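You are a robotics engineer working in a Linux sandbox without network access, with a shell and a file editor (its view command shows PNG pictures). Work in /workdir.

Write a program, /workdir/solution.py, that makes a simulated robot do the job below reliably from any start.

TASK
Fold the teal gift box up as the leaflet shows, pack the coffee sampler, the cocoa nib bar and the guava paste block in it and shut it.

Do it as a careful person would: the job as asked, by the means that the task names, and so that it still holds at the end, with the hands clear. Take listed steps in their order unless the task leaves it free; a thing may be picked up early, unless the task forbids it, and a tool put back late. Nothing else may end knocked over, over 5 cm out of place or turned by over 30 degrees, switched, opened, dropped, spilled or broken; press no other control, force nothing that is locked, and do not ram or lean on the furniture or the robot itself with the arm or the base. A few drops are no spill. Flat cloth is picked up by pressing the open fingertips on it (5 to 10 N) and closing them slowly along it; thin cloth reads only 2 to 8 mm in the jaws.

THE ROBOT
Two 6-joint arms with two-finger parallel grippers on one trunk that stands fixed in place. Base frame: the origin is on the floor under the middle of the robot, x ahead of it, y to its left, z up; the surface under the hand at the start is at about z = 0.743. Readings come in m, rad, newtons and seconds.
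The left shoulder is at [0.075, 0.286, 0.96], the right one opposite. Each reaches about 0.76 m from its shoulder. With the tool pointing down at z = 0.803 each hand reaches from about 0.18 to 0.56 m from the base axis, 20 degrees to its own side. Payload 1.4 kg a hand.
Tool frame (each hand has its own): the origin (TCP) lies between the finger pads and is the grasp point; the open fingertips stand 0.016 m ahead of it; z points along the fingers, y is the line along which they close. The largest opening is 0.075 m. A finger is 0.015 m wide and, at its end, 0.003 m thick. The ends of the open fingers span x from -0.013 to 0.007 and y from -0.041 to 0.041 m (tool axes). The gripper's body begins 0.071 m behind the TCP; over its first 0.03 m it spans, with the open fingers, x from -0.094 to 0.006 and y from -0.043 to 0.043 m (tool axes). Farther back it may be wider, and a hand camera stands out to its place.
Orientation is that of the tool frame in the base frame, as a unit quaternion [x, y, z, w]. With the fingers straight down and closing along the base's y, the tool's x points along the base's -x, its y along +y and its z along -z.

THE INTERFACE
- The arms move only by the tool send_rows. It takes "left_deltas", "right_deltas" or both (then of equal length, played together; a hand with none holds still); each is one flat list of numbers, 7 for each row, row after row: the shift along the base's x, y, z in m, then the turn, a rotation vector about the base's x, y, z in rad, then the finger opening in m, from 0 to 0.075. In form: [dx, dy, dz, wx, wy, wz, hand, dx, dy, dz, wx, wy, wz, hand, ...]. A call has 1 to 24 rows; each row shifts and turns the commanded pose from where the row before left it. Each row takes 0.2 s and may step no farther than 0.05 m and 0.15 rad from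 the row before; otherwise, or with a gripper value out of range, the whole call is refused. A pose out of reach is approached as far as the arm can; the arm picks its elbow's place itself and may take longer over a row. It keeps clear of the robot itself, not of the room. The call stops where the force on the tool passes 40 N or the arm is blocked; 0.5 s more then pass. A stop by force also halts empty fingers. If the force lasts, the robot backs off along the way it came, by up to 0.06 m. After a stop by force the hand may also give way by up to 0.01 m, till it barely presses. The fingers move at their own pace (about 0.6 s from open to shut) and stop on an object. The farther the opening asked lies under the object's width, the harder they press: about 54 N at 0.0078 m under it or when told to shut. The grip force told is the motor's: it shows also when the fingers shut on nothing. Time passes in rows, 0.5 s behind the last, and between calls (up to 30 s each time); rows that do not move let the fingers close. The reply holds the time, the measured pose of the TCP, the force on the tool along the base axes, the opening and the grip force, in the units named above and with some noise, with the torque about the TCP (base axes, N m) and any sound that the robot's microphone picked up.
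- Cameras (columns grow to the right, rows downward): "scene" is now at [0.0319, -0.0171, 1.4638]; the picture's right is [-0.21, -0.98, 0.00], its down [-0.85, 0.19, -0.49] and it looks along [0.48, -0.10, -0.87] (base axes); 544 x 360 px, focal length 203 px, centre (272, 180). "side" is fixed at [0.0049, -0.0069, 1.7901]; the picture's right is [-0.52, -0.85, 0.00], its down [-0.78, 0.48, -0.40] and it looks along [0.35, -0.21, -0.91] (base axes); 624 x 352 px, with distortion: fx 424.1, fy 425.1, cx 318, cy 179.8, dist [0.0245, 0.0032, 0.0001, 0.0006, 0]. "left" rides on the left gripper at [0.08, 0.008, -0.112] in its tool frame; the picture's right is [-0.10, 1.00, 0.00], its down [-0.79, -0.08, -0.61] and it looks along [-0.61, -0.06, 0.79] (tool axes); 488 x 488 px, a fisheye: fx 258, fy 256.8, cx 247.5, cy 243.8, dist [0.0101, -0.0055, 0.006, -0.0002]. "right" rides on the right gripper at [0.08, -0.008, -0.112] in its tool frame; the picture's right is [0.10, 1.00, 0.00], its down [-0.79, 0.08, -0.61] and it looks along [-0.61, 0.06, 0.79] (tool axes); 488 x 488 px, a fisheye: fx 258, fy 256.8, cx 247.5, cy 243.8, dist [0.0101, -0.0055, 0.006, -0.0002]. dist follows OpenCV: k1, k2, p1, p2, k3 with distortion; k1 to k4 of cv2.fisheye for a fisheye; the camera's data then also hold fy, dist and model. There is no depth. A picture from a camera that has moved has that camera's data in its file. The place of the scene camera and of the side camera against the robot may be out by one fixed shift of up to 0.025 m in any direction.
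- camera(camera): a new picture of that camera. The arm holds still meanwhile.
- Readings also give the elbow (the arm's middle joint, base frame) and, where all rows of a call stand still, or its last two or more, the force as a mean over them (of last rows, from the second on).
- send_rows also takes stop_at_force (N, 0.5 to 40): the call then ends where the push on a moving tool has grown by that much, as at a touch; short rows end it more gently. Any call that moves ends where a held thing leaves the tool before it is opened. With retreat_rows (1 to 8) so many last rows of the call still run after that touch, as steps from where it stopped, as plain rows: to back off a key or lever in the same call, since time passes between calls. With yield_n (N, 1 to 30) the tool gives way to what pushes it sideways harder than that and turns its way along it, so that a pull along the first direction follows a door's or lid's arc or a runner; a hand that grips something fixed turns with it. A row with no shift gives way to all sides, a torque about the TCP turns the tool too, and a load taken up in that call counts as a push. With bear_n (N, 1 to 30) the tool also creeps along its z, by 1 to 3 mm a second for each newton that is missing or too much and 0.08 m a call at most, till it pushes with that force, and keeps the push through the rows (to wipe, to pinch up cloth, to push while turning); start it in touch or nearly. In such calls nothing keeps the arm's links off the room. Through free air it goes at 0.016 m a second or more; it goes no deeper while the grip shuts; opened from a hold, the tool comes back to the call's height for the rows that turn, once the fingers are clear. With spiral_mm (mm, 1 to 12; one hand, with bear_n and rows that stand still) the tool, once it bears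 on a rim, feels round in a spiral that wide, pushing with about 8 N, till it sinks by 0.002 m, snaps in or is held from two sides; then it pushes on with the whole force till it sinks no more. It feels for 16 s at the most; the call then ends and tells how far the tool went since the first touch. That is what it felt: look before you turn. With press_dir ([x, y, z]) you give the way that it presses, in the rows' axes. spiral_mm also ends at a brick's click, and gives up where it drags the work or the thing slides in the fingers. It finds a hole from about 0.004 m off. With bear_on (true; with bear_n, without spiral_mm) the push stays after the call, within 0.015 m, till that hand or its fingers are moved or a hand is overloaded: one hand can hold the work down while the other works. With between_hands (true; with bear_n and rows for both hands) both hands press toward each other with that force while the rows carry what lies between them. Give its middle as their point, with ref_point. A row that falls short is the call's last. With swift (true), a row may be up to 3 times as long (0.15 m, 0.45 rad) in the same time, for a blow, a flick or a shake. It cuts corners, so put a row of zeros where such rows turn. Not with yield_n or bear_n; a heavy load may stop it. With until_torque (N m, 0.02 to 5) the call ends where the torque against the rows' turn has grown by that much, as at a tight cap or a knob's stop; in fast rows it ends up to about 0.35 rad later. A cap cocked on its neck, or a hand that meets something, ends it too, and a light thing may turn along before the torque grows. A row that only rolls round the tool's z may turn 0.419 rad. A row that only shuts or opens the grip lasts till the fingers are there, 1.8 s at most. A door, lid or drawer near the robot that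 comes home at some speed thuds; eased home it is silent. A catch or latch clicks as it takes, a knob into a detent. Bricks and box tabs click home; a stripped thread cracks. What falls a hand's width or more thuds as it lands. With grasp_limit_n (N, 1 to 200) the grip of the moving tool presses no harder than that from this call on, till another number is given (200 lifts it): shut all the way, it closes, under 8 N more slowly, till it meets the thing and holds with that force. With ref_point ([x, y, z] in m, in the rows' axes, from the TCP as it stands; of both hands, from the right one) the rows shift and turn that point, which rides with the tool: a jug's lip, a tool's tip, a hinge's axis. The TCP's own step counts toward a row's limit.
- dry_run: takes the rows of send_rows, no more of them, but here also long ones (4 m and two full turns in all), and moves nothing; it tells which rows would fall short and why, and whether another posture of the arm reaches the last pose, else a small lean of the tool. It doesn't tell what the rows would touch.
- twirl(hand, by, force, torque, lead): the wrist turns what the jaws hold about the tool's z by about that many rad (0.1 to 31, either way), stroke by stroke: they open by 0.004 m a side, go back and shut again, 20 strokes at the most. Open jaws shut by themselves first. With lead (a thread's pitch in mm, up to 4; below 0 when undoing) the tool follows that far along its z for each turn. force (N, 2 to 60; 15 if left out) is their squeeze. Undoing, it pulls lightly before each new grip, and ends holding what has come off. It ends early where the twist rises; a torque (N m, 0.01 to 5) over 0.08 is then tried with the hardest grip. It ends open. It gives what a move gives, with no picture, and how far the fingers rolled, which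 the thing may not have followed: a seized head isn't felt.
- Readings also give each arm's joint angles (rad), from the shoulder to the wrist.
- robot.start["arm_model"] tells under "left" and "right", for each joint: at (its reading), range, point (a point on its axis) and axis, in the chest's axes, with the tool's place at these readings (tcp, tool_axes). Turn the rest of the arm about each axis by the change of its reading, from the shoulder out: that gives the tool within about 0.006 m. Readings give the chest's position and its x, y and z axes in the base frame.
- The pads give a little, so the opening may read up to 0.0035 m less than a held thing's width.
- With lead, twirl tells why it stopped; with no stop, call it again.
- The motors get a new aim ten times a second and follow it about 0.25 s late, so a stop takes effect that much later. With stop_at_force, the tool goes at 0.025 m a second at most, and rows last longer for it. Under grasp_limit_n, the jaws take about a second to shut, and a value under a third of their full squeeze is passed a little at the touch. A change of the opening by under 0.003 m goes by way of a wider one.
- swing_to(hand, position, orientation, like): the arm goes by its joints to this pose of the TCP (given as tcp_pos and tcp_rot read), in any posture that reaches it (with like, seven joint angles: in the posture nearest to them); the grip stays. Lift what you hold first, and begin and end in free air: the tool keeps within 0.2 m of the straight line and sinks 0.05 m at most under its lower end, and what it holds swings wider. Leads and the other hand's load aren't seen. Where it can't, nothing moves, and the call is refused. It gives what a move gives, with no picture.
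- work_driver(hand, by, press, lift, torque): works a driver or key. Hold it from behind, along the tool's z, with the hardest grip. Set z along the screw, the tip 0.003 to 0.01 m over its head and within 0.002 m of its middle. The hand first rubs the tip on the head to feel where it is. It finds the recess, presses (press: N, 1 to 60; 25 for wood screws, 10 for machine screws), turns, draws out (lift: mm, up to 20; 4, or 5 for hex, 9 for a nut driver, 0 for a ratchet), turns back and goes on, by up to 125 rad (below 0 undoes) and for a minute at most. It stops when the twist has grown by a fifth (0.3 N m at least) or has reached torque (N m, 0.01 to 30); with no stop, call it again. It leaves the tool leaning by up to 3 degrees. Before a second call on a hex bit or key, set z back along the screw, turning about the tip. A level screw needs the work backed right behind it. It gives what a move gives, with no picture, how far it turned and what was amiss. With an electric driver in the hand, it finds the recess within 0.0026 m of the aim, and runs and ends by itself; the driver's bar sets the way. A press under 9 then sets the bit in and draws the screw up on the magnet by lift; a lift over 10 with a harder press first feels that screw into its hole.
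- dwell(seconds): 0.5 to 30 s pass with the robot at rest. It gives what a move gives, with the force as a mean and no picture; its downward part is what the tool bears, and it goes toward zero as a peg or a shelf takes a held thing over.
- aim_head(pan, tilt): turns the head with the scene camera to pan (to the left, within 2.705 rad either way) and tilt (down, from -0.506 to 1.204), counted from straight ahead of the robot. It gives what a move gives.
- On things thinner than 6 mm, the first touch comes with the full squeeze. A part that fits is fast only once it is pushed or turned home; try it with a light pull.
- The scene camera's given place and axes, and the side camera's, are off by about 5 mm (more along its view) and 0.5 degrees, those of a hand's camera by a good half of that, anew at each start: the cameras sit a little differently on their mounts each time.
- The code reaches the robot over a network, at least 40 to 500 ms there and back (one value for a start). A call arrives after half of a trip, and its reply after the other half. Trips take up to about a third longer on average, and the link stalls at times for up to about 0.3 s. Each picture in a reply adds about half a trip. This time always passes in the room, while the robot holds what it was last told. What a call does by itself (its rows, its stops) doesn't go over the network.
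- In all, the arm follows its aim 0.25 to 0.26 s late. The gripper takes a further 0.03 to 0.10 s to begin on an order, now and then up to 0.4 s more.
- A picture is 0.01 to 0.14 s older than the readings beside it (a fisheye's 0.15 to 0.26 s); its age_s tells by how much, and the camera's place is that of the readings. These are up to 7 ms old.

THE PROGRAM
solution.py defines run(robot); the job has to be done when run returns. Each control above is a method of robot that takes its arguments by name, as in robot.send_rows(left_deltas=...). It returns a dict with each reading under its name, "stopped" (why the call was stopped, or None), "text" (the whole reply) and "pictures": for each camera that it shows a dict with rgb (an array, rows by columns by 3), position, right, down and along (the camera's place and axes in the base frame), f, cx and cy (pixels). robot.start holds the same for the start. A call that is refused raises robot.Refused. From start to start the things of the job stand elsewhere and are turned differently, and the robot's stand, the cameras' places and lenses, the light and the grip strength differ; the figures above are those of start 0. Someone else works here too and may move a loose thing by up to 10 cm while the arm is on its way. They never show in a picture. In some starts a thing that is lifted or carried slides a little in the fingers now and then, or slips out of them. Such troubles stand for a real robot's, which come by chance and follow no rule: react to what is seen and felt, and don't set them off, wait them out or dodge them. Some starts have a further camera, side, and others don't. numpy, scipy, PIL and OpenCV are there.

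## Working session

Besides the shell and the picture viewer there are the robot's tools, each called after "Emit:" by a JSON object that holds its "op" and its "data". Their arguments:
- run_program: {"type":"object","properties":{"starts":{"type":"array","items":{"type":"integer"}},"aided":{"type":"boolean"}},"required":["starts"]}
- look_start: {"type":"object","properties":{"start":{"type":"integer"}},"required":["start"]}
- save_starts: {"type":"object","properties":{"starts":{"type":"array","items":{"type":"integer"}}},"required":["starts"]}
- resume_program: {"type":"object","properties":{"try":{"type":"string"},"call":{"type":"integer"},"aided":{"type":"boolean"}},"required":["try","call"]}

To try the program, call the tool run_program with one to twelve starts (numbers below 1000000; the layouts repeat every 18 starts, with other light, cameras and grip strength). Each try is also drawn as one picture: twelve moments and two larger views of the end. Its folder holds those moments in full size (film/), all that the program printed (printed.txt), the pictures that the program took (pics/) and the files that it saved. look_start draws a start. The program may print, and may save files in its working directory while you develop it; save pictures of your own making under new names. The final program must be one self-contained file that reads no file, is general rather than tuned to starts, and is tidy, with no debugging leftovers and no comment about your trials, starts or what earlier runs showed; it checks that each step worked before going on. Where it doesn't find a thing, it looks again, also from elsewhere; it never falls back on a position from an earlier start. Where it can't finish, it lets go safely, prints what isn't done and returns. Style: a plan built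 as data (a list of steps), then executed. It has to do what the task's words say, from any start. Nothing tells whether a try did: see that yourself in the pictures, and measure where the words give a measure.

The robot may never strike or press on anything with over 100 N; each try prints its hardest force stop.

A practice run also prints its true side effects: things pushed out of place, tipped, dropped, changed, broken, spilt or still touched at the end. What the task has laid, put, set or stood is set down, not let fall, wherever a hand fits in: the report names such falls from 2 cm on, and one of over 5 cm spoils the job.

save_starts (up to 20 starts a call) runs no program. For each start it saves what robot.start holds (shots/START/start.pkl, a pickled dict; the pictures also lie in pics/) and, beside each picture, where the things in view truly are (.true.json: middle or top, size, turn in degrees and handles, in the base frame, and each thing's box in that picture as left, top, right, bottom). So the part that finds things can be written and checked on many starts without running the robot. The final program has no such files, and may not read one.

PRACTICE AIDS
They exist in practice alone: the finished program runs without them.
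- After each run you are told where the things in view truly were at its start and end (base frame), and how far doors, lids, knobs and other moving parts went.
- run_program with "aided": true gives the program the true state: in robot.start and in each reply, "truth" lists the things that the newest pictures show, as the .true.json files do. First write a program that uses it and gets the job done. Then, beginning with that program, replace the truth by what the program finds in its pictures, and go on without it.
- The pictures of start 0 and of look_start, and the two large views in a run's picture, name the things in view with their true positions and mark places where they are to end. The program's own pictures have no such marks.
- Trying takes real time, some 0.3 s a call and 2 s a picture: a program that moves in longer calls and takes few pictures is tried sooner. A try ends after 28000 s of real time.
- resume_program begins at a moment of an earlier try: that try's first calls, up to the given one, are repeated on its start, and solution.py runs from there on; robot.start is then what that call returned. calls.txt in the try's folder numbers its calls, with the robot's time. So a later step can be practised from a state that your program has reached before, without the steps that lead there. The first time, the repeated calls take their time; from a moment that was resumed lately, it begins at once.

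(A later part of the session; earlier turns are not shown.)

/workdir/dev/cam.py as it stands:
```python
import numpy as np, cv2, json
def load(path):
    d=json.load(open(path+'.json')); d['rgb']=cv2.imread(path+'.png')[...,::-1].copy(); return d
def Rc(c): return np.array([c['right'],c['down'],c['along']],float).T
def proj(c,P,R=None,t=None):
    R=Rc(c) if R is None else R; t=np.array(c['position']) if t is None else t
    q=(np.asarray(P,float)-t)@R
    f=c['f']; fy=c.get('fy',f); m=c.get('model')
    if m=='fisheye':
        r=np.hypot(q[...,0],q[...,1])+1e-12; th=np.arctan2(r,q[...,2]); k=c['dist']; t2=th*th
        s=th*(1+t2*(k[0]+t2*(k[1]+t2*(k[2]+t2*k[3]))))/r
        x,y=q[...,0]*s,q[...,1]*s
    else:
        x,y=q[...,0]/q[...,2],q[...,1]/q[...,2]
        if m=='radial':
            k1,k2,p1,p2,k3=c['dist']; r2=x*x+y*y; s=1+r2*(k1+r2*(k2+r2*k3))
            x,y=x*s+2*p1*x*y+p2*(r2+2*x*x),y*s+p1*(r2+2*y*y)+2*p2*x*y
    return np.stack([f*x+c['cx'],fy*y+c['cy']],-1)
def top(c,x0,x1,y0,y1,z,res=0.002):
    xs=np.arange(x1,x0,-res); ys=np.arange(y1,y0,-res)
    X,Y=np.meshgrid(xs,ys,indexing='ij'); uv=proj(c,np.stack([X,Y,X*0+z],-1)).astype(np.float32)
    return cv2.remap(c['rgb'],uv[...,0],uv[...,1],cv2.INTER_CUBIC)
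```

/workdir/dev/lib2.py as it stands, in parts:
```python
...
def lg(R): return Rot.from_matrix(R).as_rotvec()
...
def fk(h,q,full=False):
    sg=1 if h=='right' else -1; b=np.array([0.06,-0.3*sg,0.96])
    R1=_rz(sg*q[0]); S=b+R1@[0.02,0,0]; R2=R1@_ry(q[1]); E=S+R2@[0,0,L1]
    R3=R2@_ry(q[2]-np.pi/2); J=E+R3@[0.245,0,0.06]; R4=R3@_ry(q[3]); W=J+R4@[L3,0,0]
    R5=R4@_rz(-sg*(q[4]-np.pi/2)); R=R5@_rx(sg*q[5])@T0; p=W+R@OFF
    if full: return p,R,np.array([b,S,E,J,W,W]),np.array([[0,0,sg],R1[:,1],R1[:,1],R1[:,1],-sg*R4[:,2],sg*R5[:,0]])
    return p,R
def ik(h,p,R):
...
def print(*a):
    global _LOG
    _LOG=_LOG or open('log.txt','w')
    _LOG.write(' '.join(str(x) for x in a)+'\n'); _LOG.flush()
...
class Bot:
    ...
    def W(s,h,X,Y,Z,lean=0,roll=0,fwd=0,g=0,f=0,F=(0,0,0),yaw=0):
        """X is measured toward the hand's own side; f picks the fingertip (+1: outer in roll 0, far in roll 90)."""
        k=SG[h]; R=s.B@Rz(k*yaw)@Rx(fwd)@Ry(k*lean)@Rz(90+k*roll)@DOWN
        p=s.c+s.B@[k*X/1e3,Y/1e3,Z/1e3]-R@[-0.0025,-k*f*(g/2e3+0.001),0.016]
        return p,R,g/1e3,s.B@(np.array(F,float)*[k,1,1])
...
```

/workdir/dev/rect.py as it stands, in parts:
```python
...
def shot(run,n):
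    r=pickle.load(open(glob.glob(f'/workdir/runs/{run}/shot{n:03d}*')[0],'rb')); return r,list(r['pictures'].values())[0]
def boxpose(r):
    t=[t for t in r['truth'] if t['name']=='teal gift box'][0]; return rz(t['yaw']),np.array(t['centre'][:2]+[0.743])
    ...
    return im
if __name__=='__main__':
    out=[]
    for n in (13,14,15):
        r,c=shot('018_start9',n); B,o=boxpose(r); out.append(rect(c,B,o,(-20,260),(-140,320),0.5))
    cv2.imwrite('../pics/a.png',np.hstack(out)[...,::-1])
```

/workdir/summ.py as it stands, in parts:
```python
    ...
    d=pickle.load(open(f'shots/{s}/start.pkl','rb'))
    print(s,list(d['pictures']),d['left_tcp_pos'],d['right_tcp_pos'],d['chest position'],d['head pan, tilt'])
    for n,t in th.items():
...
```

View /workdir/pics/a.png

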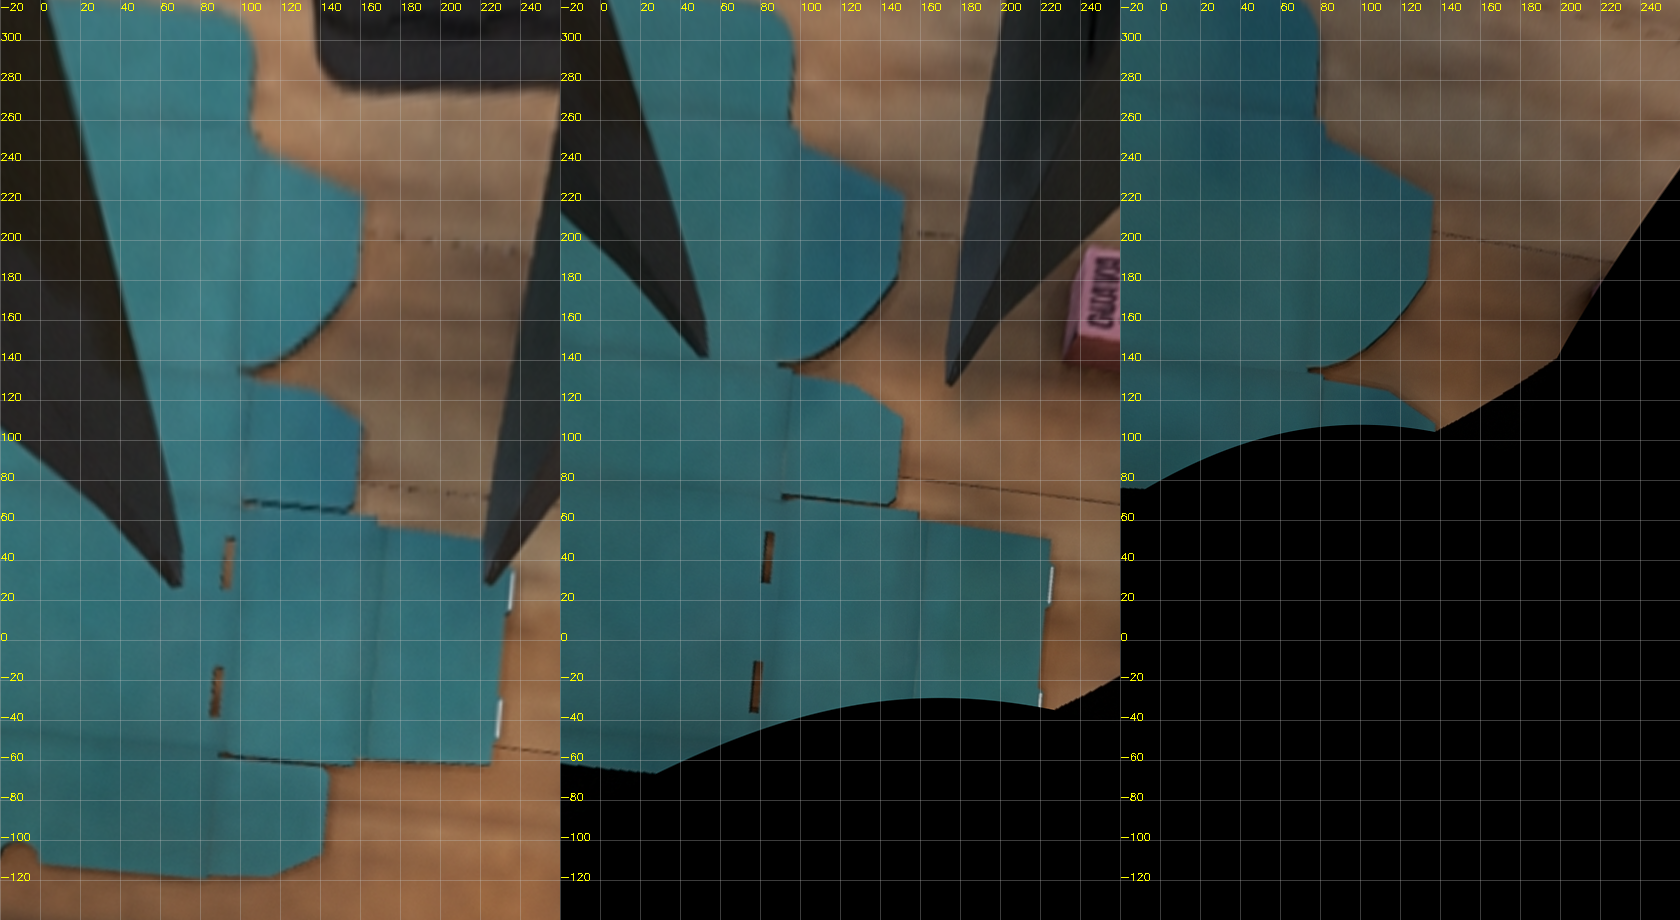

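```bash
cd /workdir/dev; cat > flat.py <<'E'
from rect import *
from scipy.spatial.transform import Rotation as Rot
from scipy.ndimage import map_coordinates as mc
np.set_printoptions(precision=2,suppress=True,linewidth=200)
rv=lambda w:Rot.from_rotvec(w).as_matrix()
HALF=[(0,-116),(7,-119),(10,-125),(95,-125),(125,-122),(150,-107),(150,-66),(147,-62),(163,-61),(163,-58.5),(232,-56),(232,56),(163,58.5),(163,61),(147,62),(150,66),(150,107),(125,122),(95,125),(90,128),(110,137),(128,157),(140,180),(141,218),(90,241),(86,247),(86,285),(80,298),(66,304),(0,304)]
def samples(H,step=4):
    poly=np.array(H+[(-x,y) for x,y in H[::-1][1:-1]],float); P=[];N=[]
    for a,b in zip(poly,np.roll(poly,-1,0)):
        L=np.linalg.norm(b-a)
        if L<6: continue
        n=max(1,int(L/step)); d=(b-a)/L
        for k in range(n): P.append(a+(b-a)*(k+.5)/n); N.append([d[1],-d[0]])
    return np.c_[P,np.full(len(P),3)]/1e3,np.c_[N,np.zeros(len(N))]
def score(rgb):
    f=cv2.GaussianBlur(rgb.astype(np.float32),(0,0),0.7); return (np.minimum(f[...,1],f[...,2])-f[...,0])/(f.sum(-1)+30)
def fit(c,B,o,P,N,R=None,t=None,ranges=(25,15,8,5,3,3),sig=(0.02,0.08)):
    S=score(c['rgb']); R0,t0=Rc(c),np.array(c['position']); R=R0 if R is None else R; t=t0 if t is None else t
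    Pw=P@B.T+o; Nw=N@B.T
    for rg in ranges:
        uv=proj(c,Pw,R,t); T=proj(c,Pw+1e-3*np.cross([0,0,1],Nw),R,t)-uv; n=np.c_[T[:,1],-T[:,0]]; n/=np.linalg.norm(n,axis=1)[:,None]
        n*=np.sign(((proj(c,Pw+1e-3*Nw,R,t)-uv)*n).sum(1))[:,None]
        d=np.arange(-rg-3,rg+3.01,0.5); Q=uv[:,None]+d[None,:,None]*n[:,None]
        v=mc(S,[Q[...,1],Q[...,0]],order=1,cval=0)
        ins,out=v[:,:-12],v[:,12:]; g=np.where((ins>0.07)&(out<-0.05),v[:,4:-8]-v[:,8:-4],0); k=g.argmax(1); ok=(g.max(1)>0.06)&((Pw-t)@R[:,2]>0.02)
        i=np.arange(len(k)); lo,hi=v[i,k+12],v[i,k]; win=v[i[:,None],k[:,None]+np.arange(13)]
        e=d[k]+np.clip((win-lo[:,None])/(hi-lo+1e-6)[:,None],0,1)[:,1:].sum(1)*0.5+0.25
        J=np.stack([((proj(c,Pw,rv(w[3:])@R,t+w[:3])-uv)*n).sum(1)/1e-4 for w in np.eye(6)*1e-4],1)[ok]; e=e[ok]
        x=np.zeros(6); pr=np.repeat(1/np.array(sig)**2,3); x0=np.r_[t-t0,Rot.from_matrix(R@R0.T).as_rotvec()]
        for it in range(6):
            w=1/(1+((e-J@x)/max(rg/4,0.6))**2)**2; x=np.linalg.solve(J.T@(J*w[:,None])+np.diag(pr),J.T@(w*e)-pr*x0)
        t=t+x[:3]; R=rv(x[3:])@R
    r=e-J@x
    return R,t,ok.sum(),np.median(np.abs(r)),(np.abs(r)<1).mean(),np.linalg.inv(J.T@(J*w[:,None])+np.diag(pr))
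if __name__=='__main__':
    P,N=samples(HALF); acc=0;W=0; X=(-10,245);Y=(-135,315); res=0.35
    U,V=np.meshgrid(np.arange(X[0],X[1],res),np.arange(Y[1],Y[0],-res))
    for run in('018_start9','018_start4'):
        for n in range(2,24):
            r,c=shot(run,n); B,o=boxpose(r); R,t,k,m,fr,_=fit(c,B,o,P,N,ranges=(35,25,15,8,5,3,3))
            print(run,n,k,round(m,2),round(fr,2),(t-c['position'])*1e3,np.degrees(Rot.from_matrix(R@Rc(c).T).as_rotvec()))
            for s in(1,-1):
                Pw=np.stack([s*U,V,U*0+3],-1)/1e3@B.T+o; uv=proj(c,Pw,R,t).astype(np.float32); v=cv2.remap(score(c['rgb']),uv[...,0],uv[...,1],cv2.INTER_LINEAR)
                g=cv2.remap(c['rgb'],uv[...,0],uv[...,1],cv2.INTER_LINEAR).astype(float)
                ok=cv2.erode((cv2.dilate((np.abs(v)>0.09).astype(np.uint8),np.ones((15,15)))),np.ones((35,35)))
                dist=np.linalg.norm(Pw-t,axis=-1); w=ok*((t[2]-0.746)/dist**2)**6*(fr>0.5); acc=acc+g*w[...,None]; W=W+w
    im=(acc/(W[...,None]+1e-9)).astype(np.uint8)
    for a in range(0,X[1],10):
        x=int((a-X[0])/res); im[:,x]=im[:,x]*0.8+(50 if a%50==0 else 20); a%20 or cv2.putText(im,str(a),(x,10),0,0.35,(255,255,0))
    for a in range(-130,Y[1],10):
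        y=int((Y[1]-a)/res); im[y]=im[y]*0.8+(50 if a%50==0 else 20); a%20 or cv2.putText(im,str(a),(0,y),0,0.35,(255,255,0))
    for x,y in HALF: cv2.circle(im,(int((x-X[0])/res),int((Y[1]-y)/res)),2,(255,0,0),-1)
    cv2.imwrite('../pics/a.png',im[...,::-1])
E
python3 flat.py
```

```text
018_start9 2 366 0.3 0.83 [-0.66  0.32  1.51] [ 1.    1.67 -0.44]
018_start9 3 223 0.41 0.8 [-4.91 -3.2   0.32] [ 1.36  1.79 -0.42]
018_start9 4 166 0.43 0.75 [-2.92  1.53 -6.68] [ 1.57  1.86 -0.2 ]
018_start9 5 297 0.44 0.79 [-1.52  7.93 -6.84] [ 1.95  1.44 -0.45]
018_start9 6 166 0.18 0.86 [ 8.33 10.34  1.57] [ 2.17  1.12 -0.05]
018_start9 7 198 0.22 0.92 [ 4.42  9.63 -4.16] [ 2.35  1.3  -0.45]
018_start9 8 356 0.28 0.85 [-0.84 -5.1   3.89] [ 0.41  1.17 -0.63]
018_start9 9 165 0.24 0.79 [ 1.05 -0.46  2.9 ] [ 0.73  1.93 -0.4 ]
018_start9 10 245 0.33 0.86 [-2.18 -4.08  2.54] [ 1.53  1.88 -0.62]
018_start9 11 306 0.3 0.79 [2.31 9.93 0.04] [1.63 1.9  0.37]
018_start9 12 257 0.26 0.87 [ 7.84 13.87 -5.54] [ 2.39  1.38 -0.38]
018_start9 13 352 0.24 0.86 [ 1.92 -8.02 -0.55] [-0.48  0.18  5.24]
018_start9 14 219 0.35 0.74 [-2.4  -0.98  4.67] [-2.75  0.4   4.68]
018_start9 15 161 0.39 0.77 [-2.09 -7.08 -5.5 ] [-4.1  -0.1   3.89]
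018_start9 16 293 0.37 0.83 [ 6.04 -7.46 -4.94] [-2.93 -1.43  4.4 ]
018_start9 17 164 0.31 0.84 [14.16  0.84  1.83] [-1.38  0.08  4.49]
018_start9 18 197 0.24 0.89 [11.56  0.3   0.59] [-2.69 -2.17  4.25]
018_start9 19 335 0.26 0.88 [ 2.05  1.56 -5.07] [-0.41 -3.12  3.92]
018_start9 20 195 0.45 0.71 [ 4.6  -4.77  5.56] [-0.32  2.8   4.26]
018_start9 21 229 0.32 0.84 [ 0.79 -0.84 -0.05] [-1.53  0.37  5.22]
018_start9 22 262 0.35 0.76 [9.73 1.81 1.16] [-1.38 -0.06  4.71]
018_start9 23 224 0.22 0.91 [11.51 -4.42 -0.01] [-3.62 -1.61  4.37]
018_start4 2 326 0.27 0.83 [-6.74  2.25 -1.72] [-0.61 -2.19 -4.16]
018_start4 3 207 0.38 0.74 [-7.81 -0.08  3.75] [ 1.28 -2.38 -3.84]
018_start4 4 126 0.53 0.83 [-7.91  4.41 -1.44] [ 2.46 -3.3  -3.32]
018_start4 5 256 0.41 0.74 [-3.31  4.19 -2.06] [ 1.24 -3.14 -3.95]
018_start4 6 135 0.19 0.84 [ 5.37 -3.65 -1.76] [-1.37 -0.89 -3.84]
018_start4 7 193 0.19 0.92 [ 5.38 -1.61  2.25] [-0.48 -3.8  -3.75]
018_start4 8 283 0.23 0.88 [-5.3   2.18 -4.82] [ 0.36 -5.3  -2.9 ]
018_start4 9 171 0.38 0.74 [-1.86 -1.16  5.6 ] [-1.37  1.01 -3.06]
018_start4 10 233 0.33 0.85 [-6.42  0.59  1.02] [-0.2  -2.07 -4.18]
018_start4 11 209 0.37 0.82 [ 3.55 -2.79  4.07] [-0.58 -2.42 -3.89]
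018_start4 12 194 0.26 0.89 [0.52 1.61 3.51] [ 0.74 -3.31 -3.66]
018_start4 13 336 0.33 0.85 [-2.09 -3.89 -3.48] [ 3.14 -1.33 -0.45]
018_start4 14 202 0.43 0.71 [-2.87 -1.85  3.51] [ 1.94 -0.87 -0.2 ]
018_start4 15 136 0.47 0.73 [-2.36 -7.25 -0.73] [ 2.05 -1.23  0.79]
018_start4 16 260 0.4 0.78 [ 0.89 -6.32 -2.79] [ 2.69 -0.3   1.01]
018_start4 17 142 0.32 0.81 [ 1.19 -0.72 -5.55] [ 2.78  1.29 -0.68]
018_start4 18 199 0.29 0.92 [3.34 0.97 1.23] [2.49 0.24 0.81]
018_start4 19 319 0.31 0.86 [-0.61 -1.41 -4.99] [ 2.85 -2.44 -1.09]
018_start4 20 145 0.42 0.72 [-0.95 -3.12 -1.77] [ 3.16 -0.98 -0.5 ]
018_start4 21 227 0.31 0.85 [-2.39 -1.8  -2.35] [ 2.79 -1.61 -0.33]
018_start4 22 227 0.24 0.85 [-0.33 -1.85 -2.02] [ 2.73  0.13 -0.37]
018_start4 23 201 0.28 0.91 [ 1.94 -3.95 -0.37] [2.2  0.34 1.41]
```

View /workdir/pics/a.png

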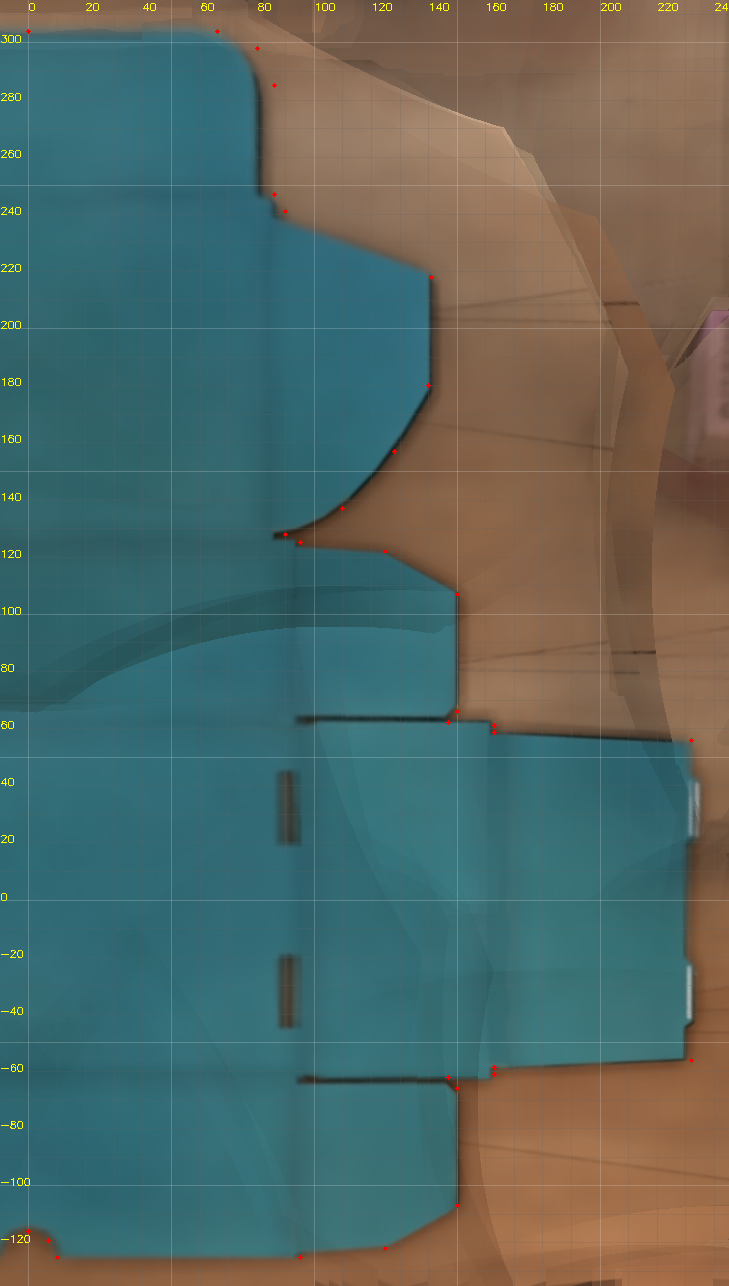

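```bash
cd /workdir/dev; python3 - <<'E'
import re
s=open('flat.py').read()
s=re.sub(r'HALF=.*\n','HALF=[(0,-115.5),(7,-118.5),(10,-125.3),(94,-125.3),(94,-124),(126,-122),(150,-107.5),(150,-67),(147,-64),(147,-62.5),(162,-62.5),(162,-58.7),(230,-56),(230,56),(162,58.7),(162,62.5),(147,62.5),(147,64),(150,67),(150,107.5),(126,122),(94,124),(90,128.5),(99,131.5),(110,137.5),(120,147),(128,157),(141,179),(141,219),(86.5,238.5),(86.5,245),(81,246),(81,286),(78.5,295),(72,301.5),(63,304),(0,304)]\n',s)
open('flat.py','w').write(s)
E
cat > calib.py <<'E'
from flat import *
import builtins
from scipy.optimize import least_squares
ns={}; exec(open('lib2.py').read(),ns); fk,ik,lg=ns['fk'],ns['ik'],ns['lg']
np.set_printoptions(precision=2,suppress=True,linewidth=200)
P,N=samples(HALF)
def grav(h,q):
    p,R,O,A=fk(h,q,True); pts=[(O[1]+O[2])/2,O[2],(O[2]+O[3])/2,O[3],O[4],p-R@[0.03,0,0.11]]; m=[1,0.4,0.7,0.4,0.4,0.7]; first=[1,1,2,2,3,5]
    return np.array([sum(np.cross(pts[i]-O[j],[0,0,-9.81*m[i]])@A[j] for i in range(6) if first[i]>=j) for j in range(6)])
for run in('018_start9','018_start4'):
    D=[]
    for n in range(2,24):
        r,c=shot(run,n); B,o=boxpose(r); R,t,k,m,fr,C=fit(c,B,o,P,N,ranges=(35,25,15,8,5,3,3)); h='left' if n<13 else 'right'
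        p0=np.array(r[h+'_tcp_pos']); R0=Rot.from_quat(r[h+'_tcp_rot']).as_matrix(); q=ik(h,p0,R0)[0]
        D.append((h,q,R0.T@(np.array(c['position'])-p0),R0.T@Rc(c),t,R,o,grav(h,q),m,fr))
    print(run,np.mean([d[-2] for d in D]),np.mean([d[-1] for d in D]),D[0][2]*1e3,D[3][2]*1e3,D[15][2]*1e3)
    for name,sig in(('joints',[30]*6+[2.5]*3+[5]*3+[1e-3]*6+[1e-3]*6),('+base',[30]*6+[2.5]*3+[5]*3+[1e-3]*6+[3]*3+[10]*3),('+sag',[30]*6+[2.5]*3+[5]*3+[5]*6+[1e-3]*6)):
        sig=np.array(sig)
        def res(x,show=False):
            out=[]
            for h,q,tc,Rcam,t,R,o,g,_,_ in D:
                y=(x[3:27] if h=='left' else x[27:])*sig*1e-3
                p1,R1=fk(h,q+y[:6]+y[12:18]*g); p1=rv(y[21:])@(p1-[0.06,0,0.96])+[0.06,0,0.96]+y[18:21]; R1=rv(y[21:])@R1
                Rb=rv([0,0,x[2]*0.005]); tt=Rb@(t-o)+o+[x[0]*5e-4,x[1]*5e-4,0]; Rt=Rb@R@(rv(y[9:12])@Rcam).T; pt=tt-Rt@(tc+y[6:9])
                out.append(np.r_[(pt-p1)*1e3,np.degrees(lg(Rt@R1.T))*3])
            return np.array(out) if show else np.r_[np.ravel(out),x]
        s=least_squares(res,np.zeros(51)); e=res(s.x,True)
        print(name,'rms',e[:,:3].std(0),e[:,3:].std(0)/3,'max',np.abs(e[:,:3]).max(0))
        for y in(s.x[3:27],s.x[27:]): print('   ',(y*sig).round(0))
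E
python3 calib.py
```

```text
018_start9 0.21136074684594702 0.9470932269774616 [  81.44    7.22 -111.1 ] [  81.05    6.82 -111.01] [  79.47   -6.49 -111.92]
joints rms [2.03 2.53 1.43] [0.43 0.32 0.34] max [4.56 5.08 2.97]
    [ -8.  23. -35.  50.  11.  -7.   9.  -4.   1.   5.   4.   2.  -0.  -0.   0.   0.  -0.   0.   0.  -0.  -0.  -0.  -0.  -0.]
    [  9.  20. -26.  26.  21. -82.   4.   4.  -0.  -9.   1.  -4.  -0.  -0.   0.   0.  -0.   0.   0.   0.  -0.   0.  -0.   0.]
+base rms [1.54 1.52 0.97] [0.46 0.32 0.31] max [3.48 2.8  1.99]
    [-24.   2.   8.  38.   6. -10.   8.  -3.  -1.   3.  -0.   2.  -0.   0.   0.   0.  -0.   0.   6.  -5.  -3.   0.  -7. -16.]
    [ -9.  10.   9.  18.  13. -84.   3.   2.  -3.  -6.  -3.  -4.  -0.   0.   0.   0.  -0.   0.   4.   6.  -4.   2. -15.  12.]
+sag rms [1.57 2.08 0.84] [0.34 0.27 0.34] max [3.71 4.25 1.82]
    [ -8.  32. -53.  51.  10.  -8.   9.  -3.   2.   3.   5.   2.   0.  -1.   4.  10.  -4.  -0.   0.  -0.   0.  -0.  -0.  -0.]
    [  8.  25. -46.  29.  19. -83.   4.   3.   2.  -6.   2.  -4.   0.  -1.   4.  19.  -3.  -0.   0.   0.   0.  -0.  -0.   0.]
018_start4 0.21739526212996296 0.941755501635701 [  79.7     7.19 -111.22] [  79.22    7.48 -110.91] [  81.08   -8.4  -110.43]
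joints rms [1.13 1.74 1.09] [0.31 0.24 0.31] max [2.23 3.57 2.49]
    [  9.  -5.  10. -32.   2. -70.   3.  -2.  -4.  -1.  -2.   3.   0.   0.   0.   0.  -0.   0.  -0.  -0.  -0.   0.  -0.   0.]
    [-12.  -8.  18. -28. -41.  -2.   0.  -2.  -2.  -3.  -6.   1.  -0.   0.   0.   0.  -0.   0.  -0.   0.   0.   0.  -0.  -0.]
+base rms [1.03 1.27 0.87] [0.22 0.18 0.24] max [1.8  2.49 2.41]
    [  2.  -2.  17. -31.  -7. -77.   2.  -2.  -5.   1.  -5.   3.   0.   0.   0.   0.  -0.   0.  -2.  -6.  -3.   4. -12.   6.]
    [-13.   5.  14. -26. -40.  -9.  -0.  -2.  -3.  -6.  -8.   1.  -0.   0.   0.   0.   0.   0.  -1.   3.  -0.   3. -11.  -5.]
+sag rms [0.89 1.42 0.84] [0.26 0.3  0.31] max [1.75 3.24 2.32]
    [ 10.  -8.  -6. -34.   1. -69.   2.  -2.  -3.  -3.  -1.   3.  -0.  -0.   5.   6.  -1.   0.  -0.  -0.   0.   0.  -0.   0.]
    [-13. -21.   2. -30. -39.  -2.  -0.  -2.  -1.  -6.  -5.   1.   0.   1.   5.   2.   1.   0.  -0.   0.   0.   0.  -0.  -0.]
```

```bash
cd /workdir; ls; ls dev; cat dev/lib2.py
```

```text
__pycache__
dev
geo.py
pics
runs
shots
solution.py
start0
summ.py
calib.py
cam.py
e1.py
e10.py
e11.py
e12.py
e2.py
e3.py
e4.py
e5.py
e6.py
e7.py
e8.py
e9.py
fing.py
fitk.py
flat.py
fr.py
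kin.py
lg.sh
lib0.py
lib1.py
lib2.py
mk.sh
rect.py
stub.py
v.py
import numpy as np, pickle, time, os
from scipy.spatial.transform import Rotation as Rot
np.set_printoptions(precision=4,suppress=True,linewidth=200)
def rv(w): return Rot.from_rotvec(w).as_matrix()
def lg(R): return Rot.from_matrix(R).as_rotvec()
def Rx(d): return rv([np.radians(d),0,0])
def Ry(d): return rv([0,np.radians(d),0])
def Rz(d): return rv([0,0,np.radians(d)])
DOWN=np.diag([-1.,1,-1])
RNG=np.array([[-2.58,3.02],[-1.535,2.059],[0.035,3.054],[-1.535,1.535],[0.035,3.106],[-2.059,2.059]])
L1,L2,A2,L3=0.264,np.hypot(0.245,0.06),np.arctan2(0.06,0.245),0.0741
OFF=np.array([0.044,0,0.1663])
def _ry(a): c,s=np.cos(a),np.sin(a); return np.array([[c,0,s],[0,1,0],[-s,0,c]])
def _rz(a): c,s=np.cos(a),np.sin(a); return np.array([[c,-s,0],[s,c,0],[0,0,1]])
def _rx(a): c,s=np.cos(a),np.sin(a); return np.array([[1,0,0],[0,c,-s],[0,s,c]])
T0=np.array([[0,0,1.],[0,1,0],[-1,0,0]])
def fk(h,q,full=False):
    sg=1 if h=='right' else -1; b=np.array([0.06,-0.3*sg,0.96])
    R1=_rz(sg*q[0]); S=b+R1@[0.02,0,0]; R2=R1@_ry(q[1]); E=S+R2@[0,0,L1]
    R3=R2@_ry(q[2]-np.pi/2); J=E+R3@[0.245,0,0.06]; R4=R3@_ry(q[3]); W=J+R4@[L3,0,0]
    R5=R4@_rz(-sg*(q[4]-np.pi/2)); R=R5@_rx(sg*q[5])@T0; p=W+R@OFF
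    if full: return p,R,np.array([b,S,E,J,W,W]),np.array([[0,0,sg],R1[:,1],R1[:,1],R1[:,1],-sg*R4[:,2],sg*R5[:,0]])
    return p,R
def ik(h,p,R):
    sg=1 if h=='right' else -1; W=p-R@OFF-[0.06,-0.3*sg,0.96]
    a=np.arctan2(W[1],W[0]); R1=_rz(a); z=R1.T@R[:,2]
    q5=np.arcsin(np.clip(z[1],-1,1)); ph=np.arctan2(-z[2],z[0]); ph=ph+2*np.pi*(ph<-1.5)
    u=np.hypot(W[0],W[1])-0.02-L3*np.cos(ph); v=W[2]+L3*np.sin(ph)
    c=(u*u+v*v-L1*L1-L2*L2)/(2*L1*L2); e=np.arccos(np.clip(c,-1,1))
    q2=np.arctan2(u,v)-np.arctan2(L2*np.sin(e),L1+L2*np.cos(e)); q3=e+A2
    X=(R1@_ry(ph)@_rz(q5)).T@R@T0.T
    q=np.array([sg*a,q2,q3,ph-q2-q3+np.pi/2,np.pi/2-sg*q5,sg*np.arctan2(X[2,1],X[1,1])])
    return q,min((q-RNG[:,0]).min(),(RNG[:,1]-q).min(),(1-c)*3)
DEAD=np.array([4,12,9,7,7,4])*1e-3
_LOG=None
def print(*a):
    global _LOG
    _LOG=_LOG or open('log.txt','w')
    _LOG.write(' '.join(str(x) for x in a)+'\n'); _LOG.flush()
HANDS=('left','right'); SG={'left':-1,'right':1}
KP=np.array([80,80,80,10,10,10.])
def give(h,q,F):
    p,R,O,A=fk(h,q,True); return np.cross(A,p+R[:,2]*0.016-O)@F/KP
class Bot:
    """Waypoint: (p,R,g,F): TCP pose, opening, force to apply."""
    def __init__(s,robot):
        s.rb=robot; s.r=dict(robot.start); s.cmd={}; s.des={}; s.off={}; s.n=0; s.rec=[]; s.loud=False
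        for h in HANDS:
            s.cmd[h]=s.meas(h); s.off[h]=np.zeros(6); s.des[h]=s.meas(h)+(float(np.clip(s.r[h+'_grip_width'],0,0.075)),np.zeros(3))
    def meas(s,h): return np.array(s.r[h+'_tcp_pos']),Rot.from_quat(s.r[h+'_tcp_rot']).as_matrix()
    def rows(s,h,poses,comp=1):
        p,R=s.cmd[h]; out=[]; q0=ik(h,*s.des[h][:2])[0]
        for P in poses:
            q,m=ik(h,*P[:2])
            if m<0.02: raise RuntimeError(f'{h} out of reach {P[0]} {q} {m}')
            s.off[h]=np.clip(s.off[h]+10*(q-q0),-DEAD*comp,DEAD*comp); q0=q
            p1,R1=fk(h,q+s.off[h]+give(h,q,P[3]))
            d,w=p1-p,lg(R1@R.T); k=min(1,0.049/(np.linalg.norm(d)+1e-9),0.149/(np.linalg.norm(w)+1e-9))
            out+=list(d*k)+list(w*k)+[P[2]]; p,R=p+d*k,rv(w*k)@R
        s.cmd[h]=(p,R); s.des[h]=poses[-1]
        return [float(x) for x in out]
    def count(s,a,b,step): return int(max(np.linalg.norm(b[0]-a[0])/step,np.linalg.norm(lg(b[1]@a[1].T))/0.11,np.linalg.norm(b[3]-a[3])/8))+1
    def line(s,a,b,n):
        w=lg(b[1]@a[1].T)
        return [(a[0]+(b[0]-a[0])*k/n,rv(w*k/n)@a[1],a[2]+(b[2]-a[2])*k/n,a[3]+(b[3]-a[3])*k/n) for k in range(1,n+1)]
    def move(s,step=0.03,comp=1,kw={},**ways):
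        P={h:[s.des[h]] for h in ways}
        for i in range(max(map(len,ways.values()))):
            T={h:w[min(i,len(w)-1)] for h,w in ways.items()}
            n=max(s.count(P[h][-1],T[h],step) for h in ways)
            for h in ways: P[h]+=s.line(P[h][-1],T[h],n)
        N=len(next(iter(P.values())))
        for i in range(1,N,24):
            s.r=s.rb.send_rows(**{h+'_deltas':s.rows(h,P[h][i:i+24],comp) for h in ways},**kw)
            for h in ways: s.show(h)
            s.rec.append((list(ways),dict(s.cmd),dict(s.des),{k:v for k,v in s.r.items() if k not in('pictures','text')})); pickle.dump(s.rec,open('rec.pkl','wb'))
            if s.r['stopped'] or 'out of reach' in s.r['text']:
                for h in ways: s.cmd[h]=s.meas(h); s.des[h]=s.meas(h)+(s.des[h][2],np.zeros(3))
                return False
        return True
    def show(s,h):
        p,R=s.meas(h)
        note=[l[:200] for l in s.r['text'].split('\n') if l and not l.startswith(('time','left_','right_','chest','head','left joints','right joints','stops so far'))]
        if note or s.loud: print(f"t={s.r['time']:.0f}",h[0],'err',np.round((p-s.des[h][0])*1000).astype(int),np.round(np.degrees(lg(R@s.des[h][1].T))).astype(int),'F',np.round(s.r[h+'_force']).astype(int),f"g{s.r[h+'_grip_width']*1000:.0f}",note or '')
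    def truth(s): return {t['name'].replace('teal gift box ',''):t for t in s.r.get('truth') or []}
    def angles(s,tag=''):
        T=s.truth(); b=T.get('teal gift box'); sh=lambda n:''.join(w[0] for w in n.split()).upper() if ' ' in n else n
        print('    ',tag,b and (b['centre'],b['yaw'],b['tilt']),' '.join(f"{sh(n)}={t['now']:.0f}" for n,t in sorted(T.items()) if 'now' in t and abs(t['now'])>1.5))
    def cam(s,name,tag=''):
        r=s.rb.camera(camera=name); c=r['pictures'][name]; s.r={**s.r,**r}
        s.n+=1; pickle.dump(s.r,open(f'shot{s.n:03d}_{tag}_{name}.pkl','wb')); return c
    def frame(s):
        t=s.truth().get('teal gift box')
        if t: s.B=Rz(t['yaw']); s.c=np.array(t['centre']); s.c[2]=0.743
    def W(s,h,X,Y,Z,lean=0,roll=0,fwd=0,g=0,f=0,F=(0,0,0),yaw=0):
        """X is measured toward the hand's own side; f picks the fingertip (+1: outer in roll 0, far in roll 90)."""
        k=SG[h]; R=s.B@Rz(k*yaw)@Rx(fwd)@Ry(k*lean)@Rz(90+k*roll)@DOWN
        p=s.c+s.B@[k*X/1e3,Y/1e3,Z/1e3]-R@[-0.0025,-k*f*(g/2e3+0.001),0.016]
        return p,R,g/1e3,s.B@(np.array(F,float)*[k,1,1])
    def at(s,h,f=0):
        p,R=s.meas(h); k=SG[h]; return np.round(s.B.T@(p+R@[-0.0025,-k*f*(s.des[h][2]/2+0.001),0.016]-s.c)*[k*1e3,1e3,1e3],1)
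```

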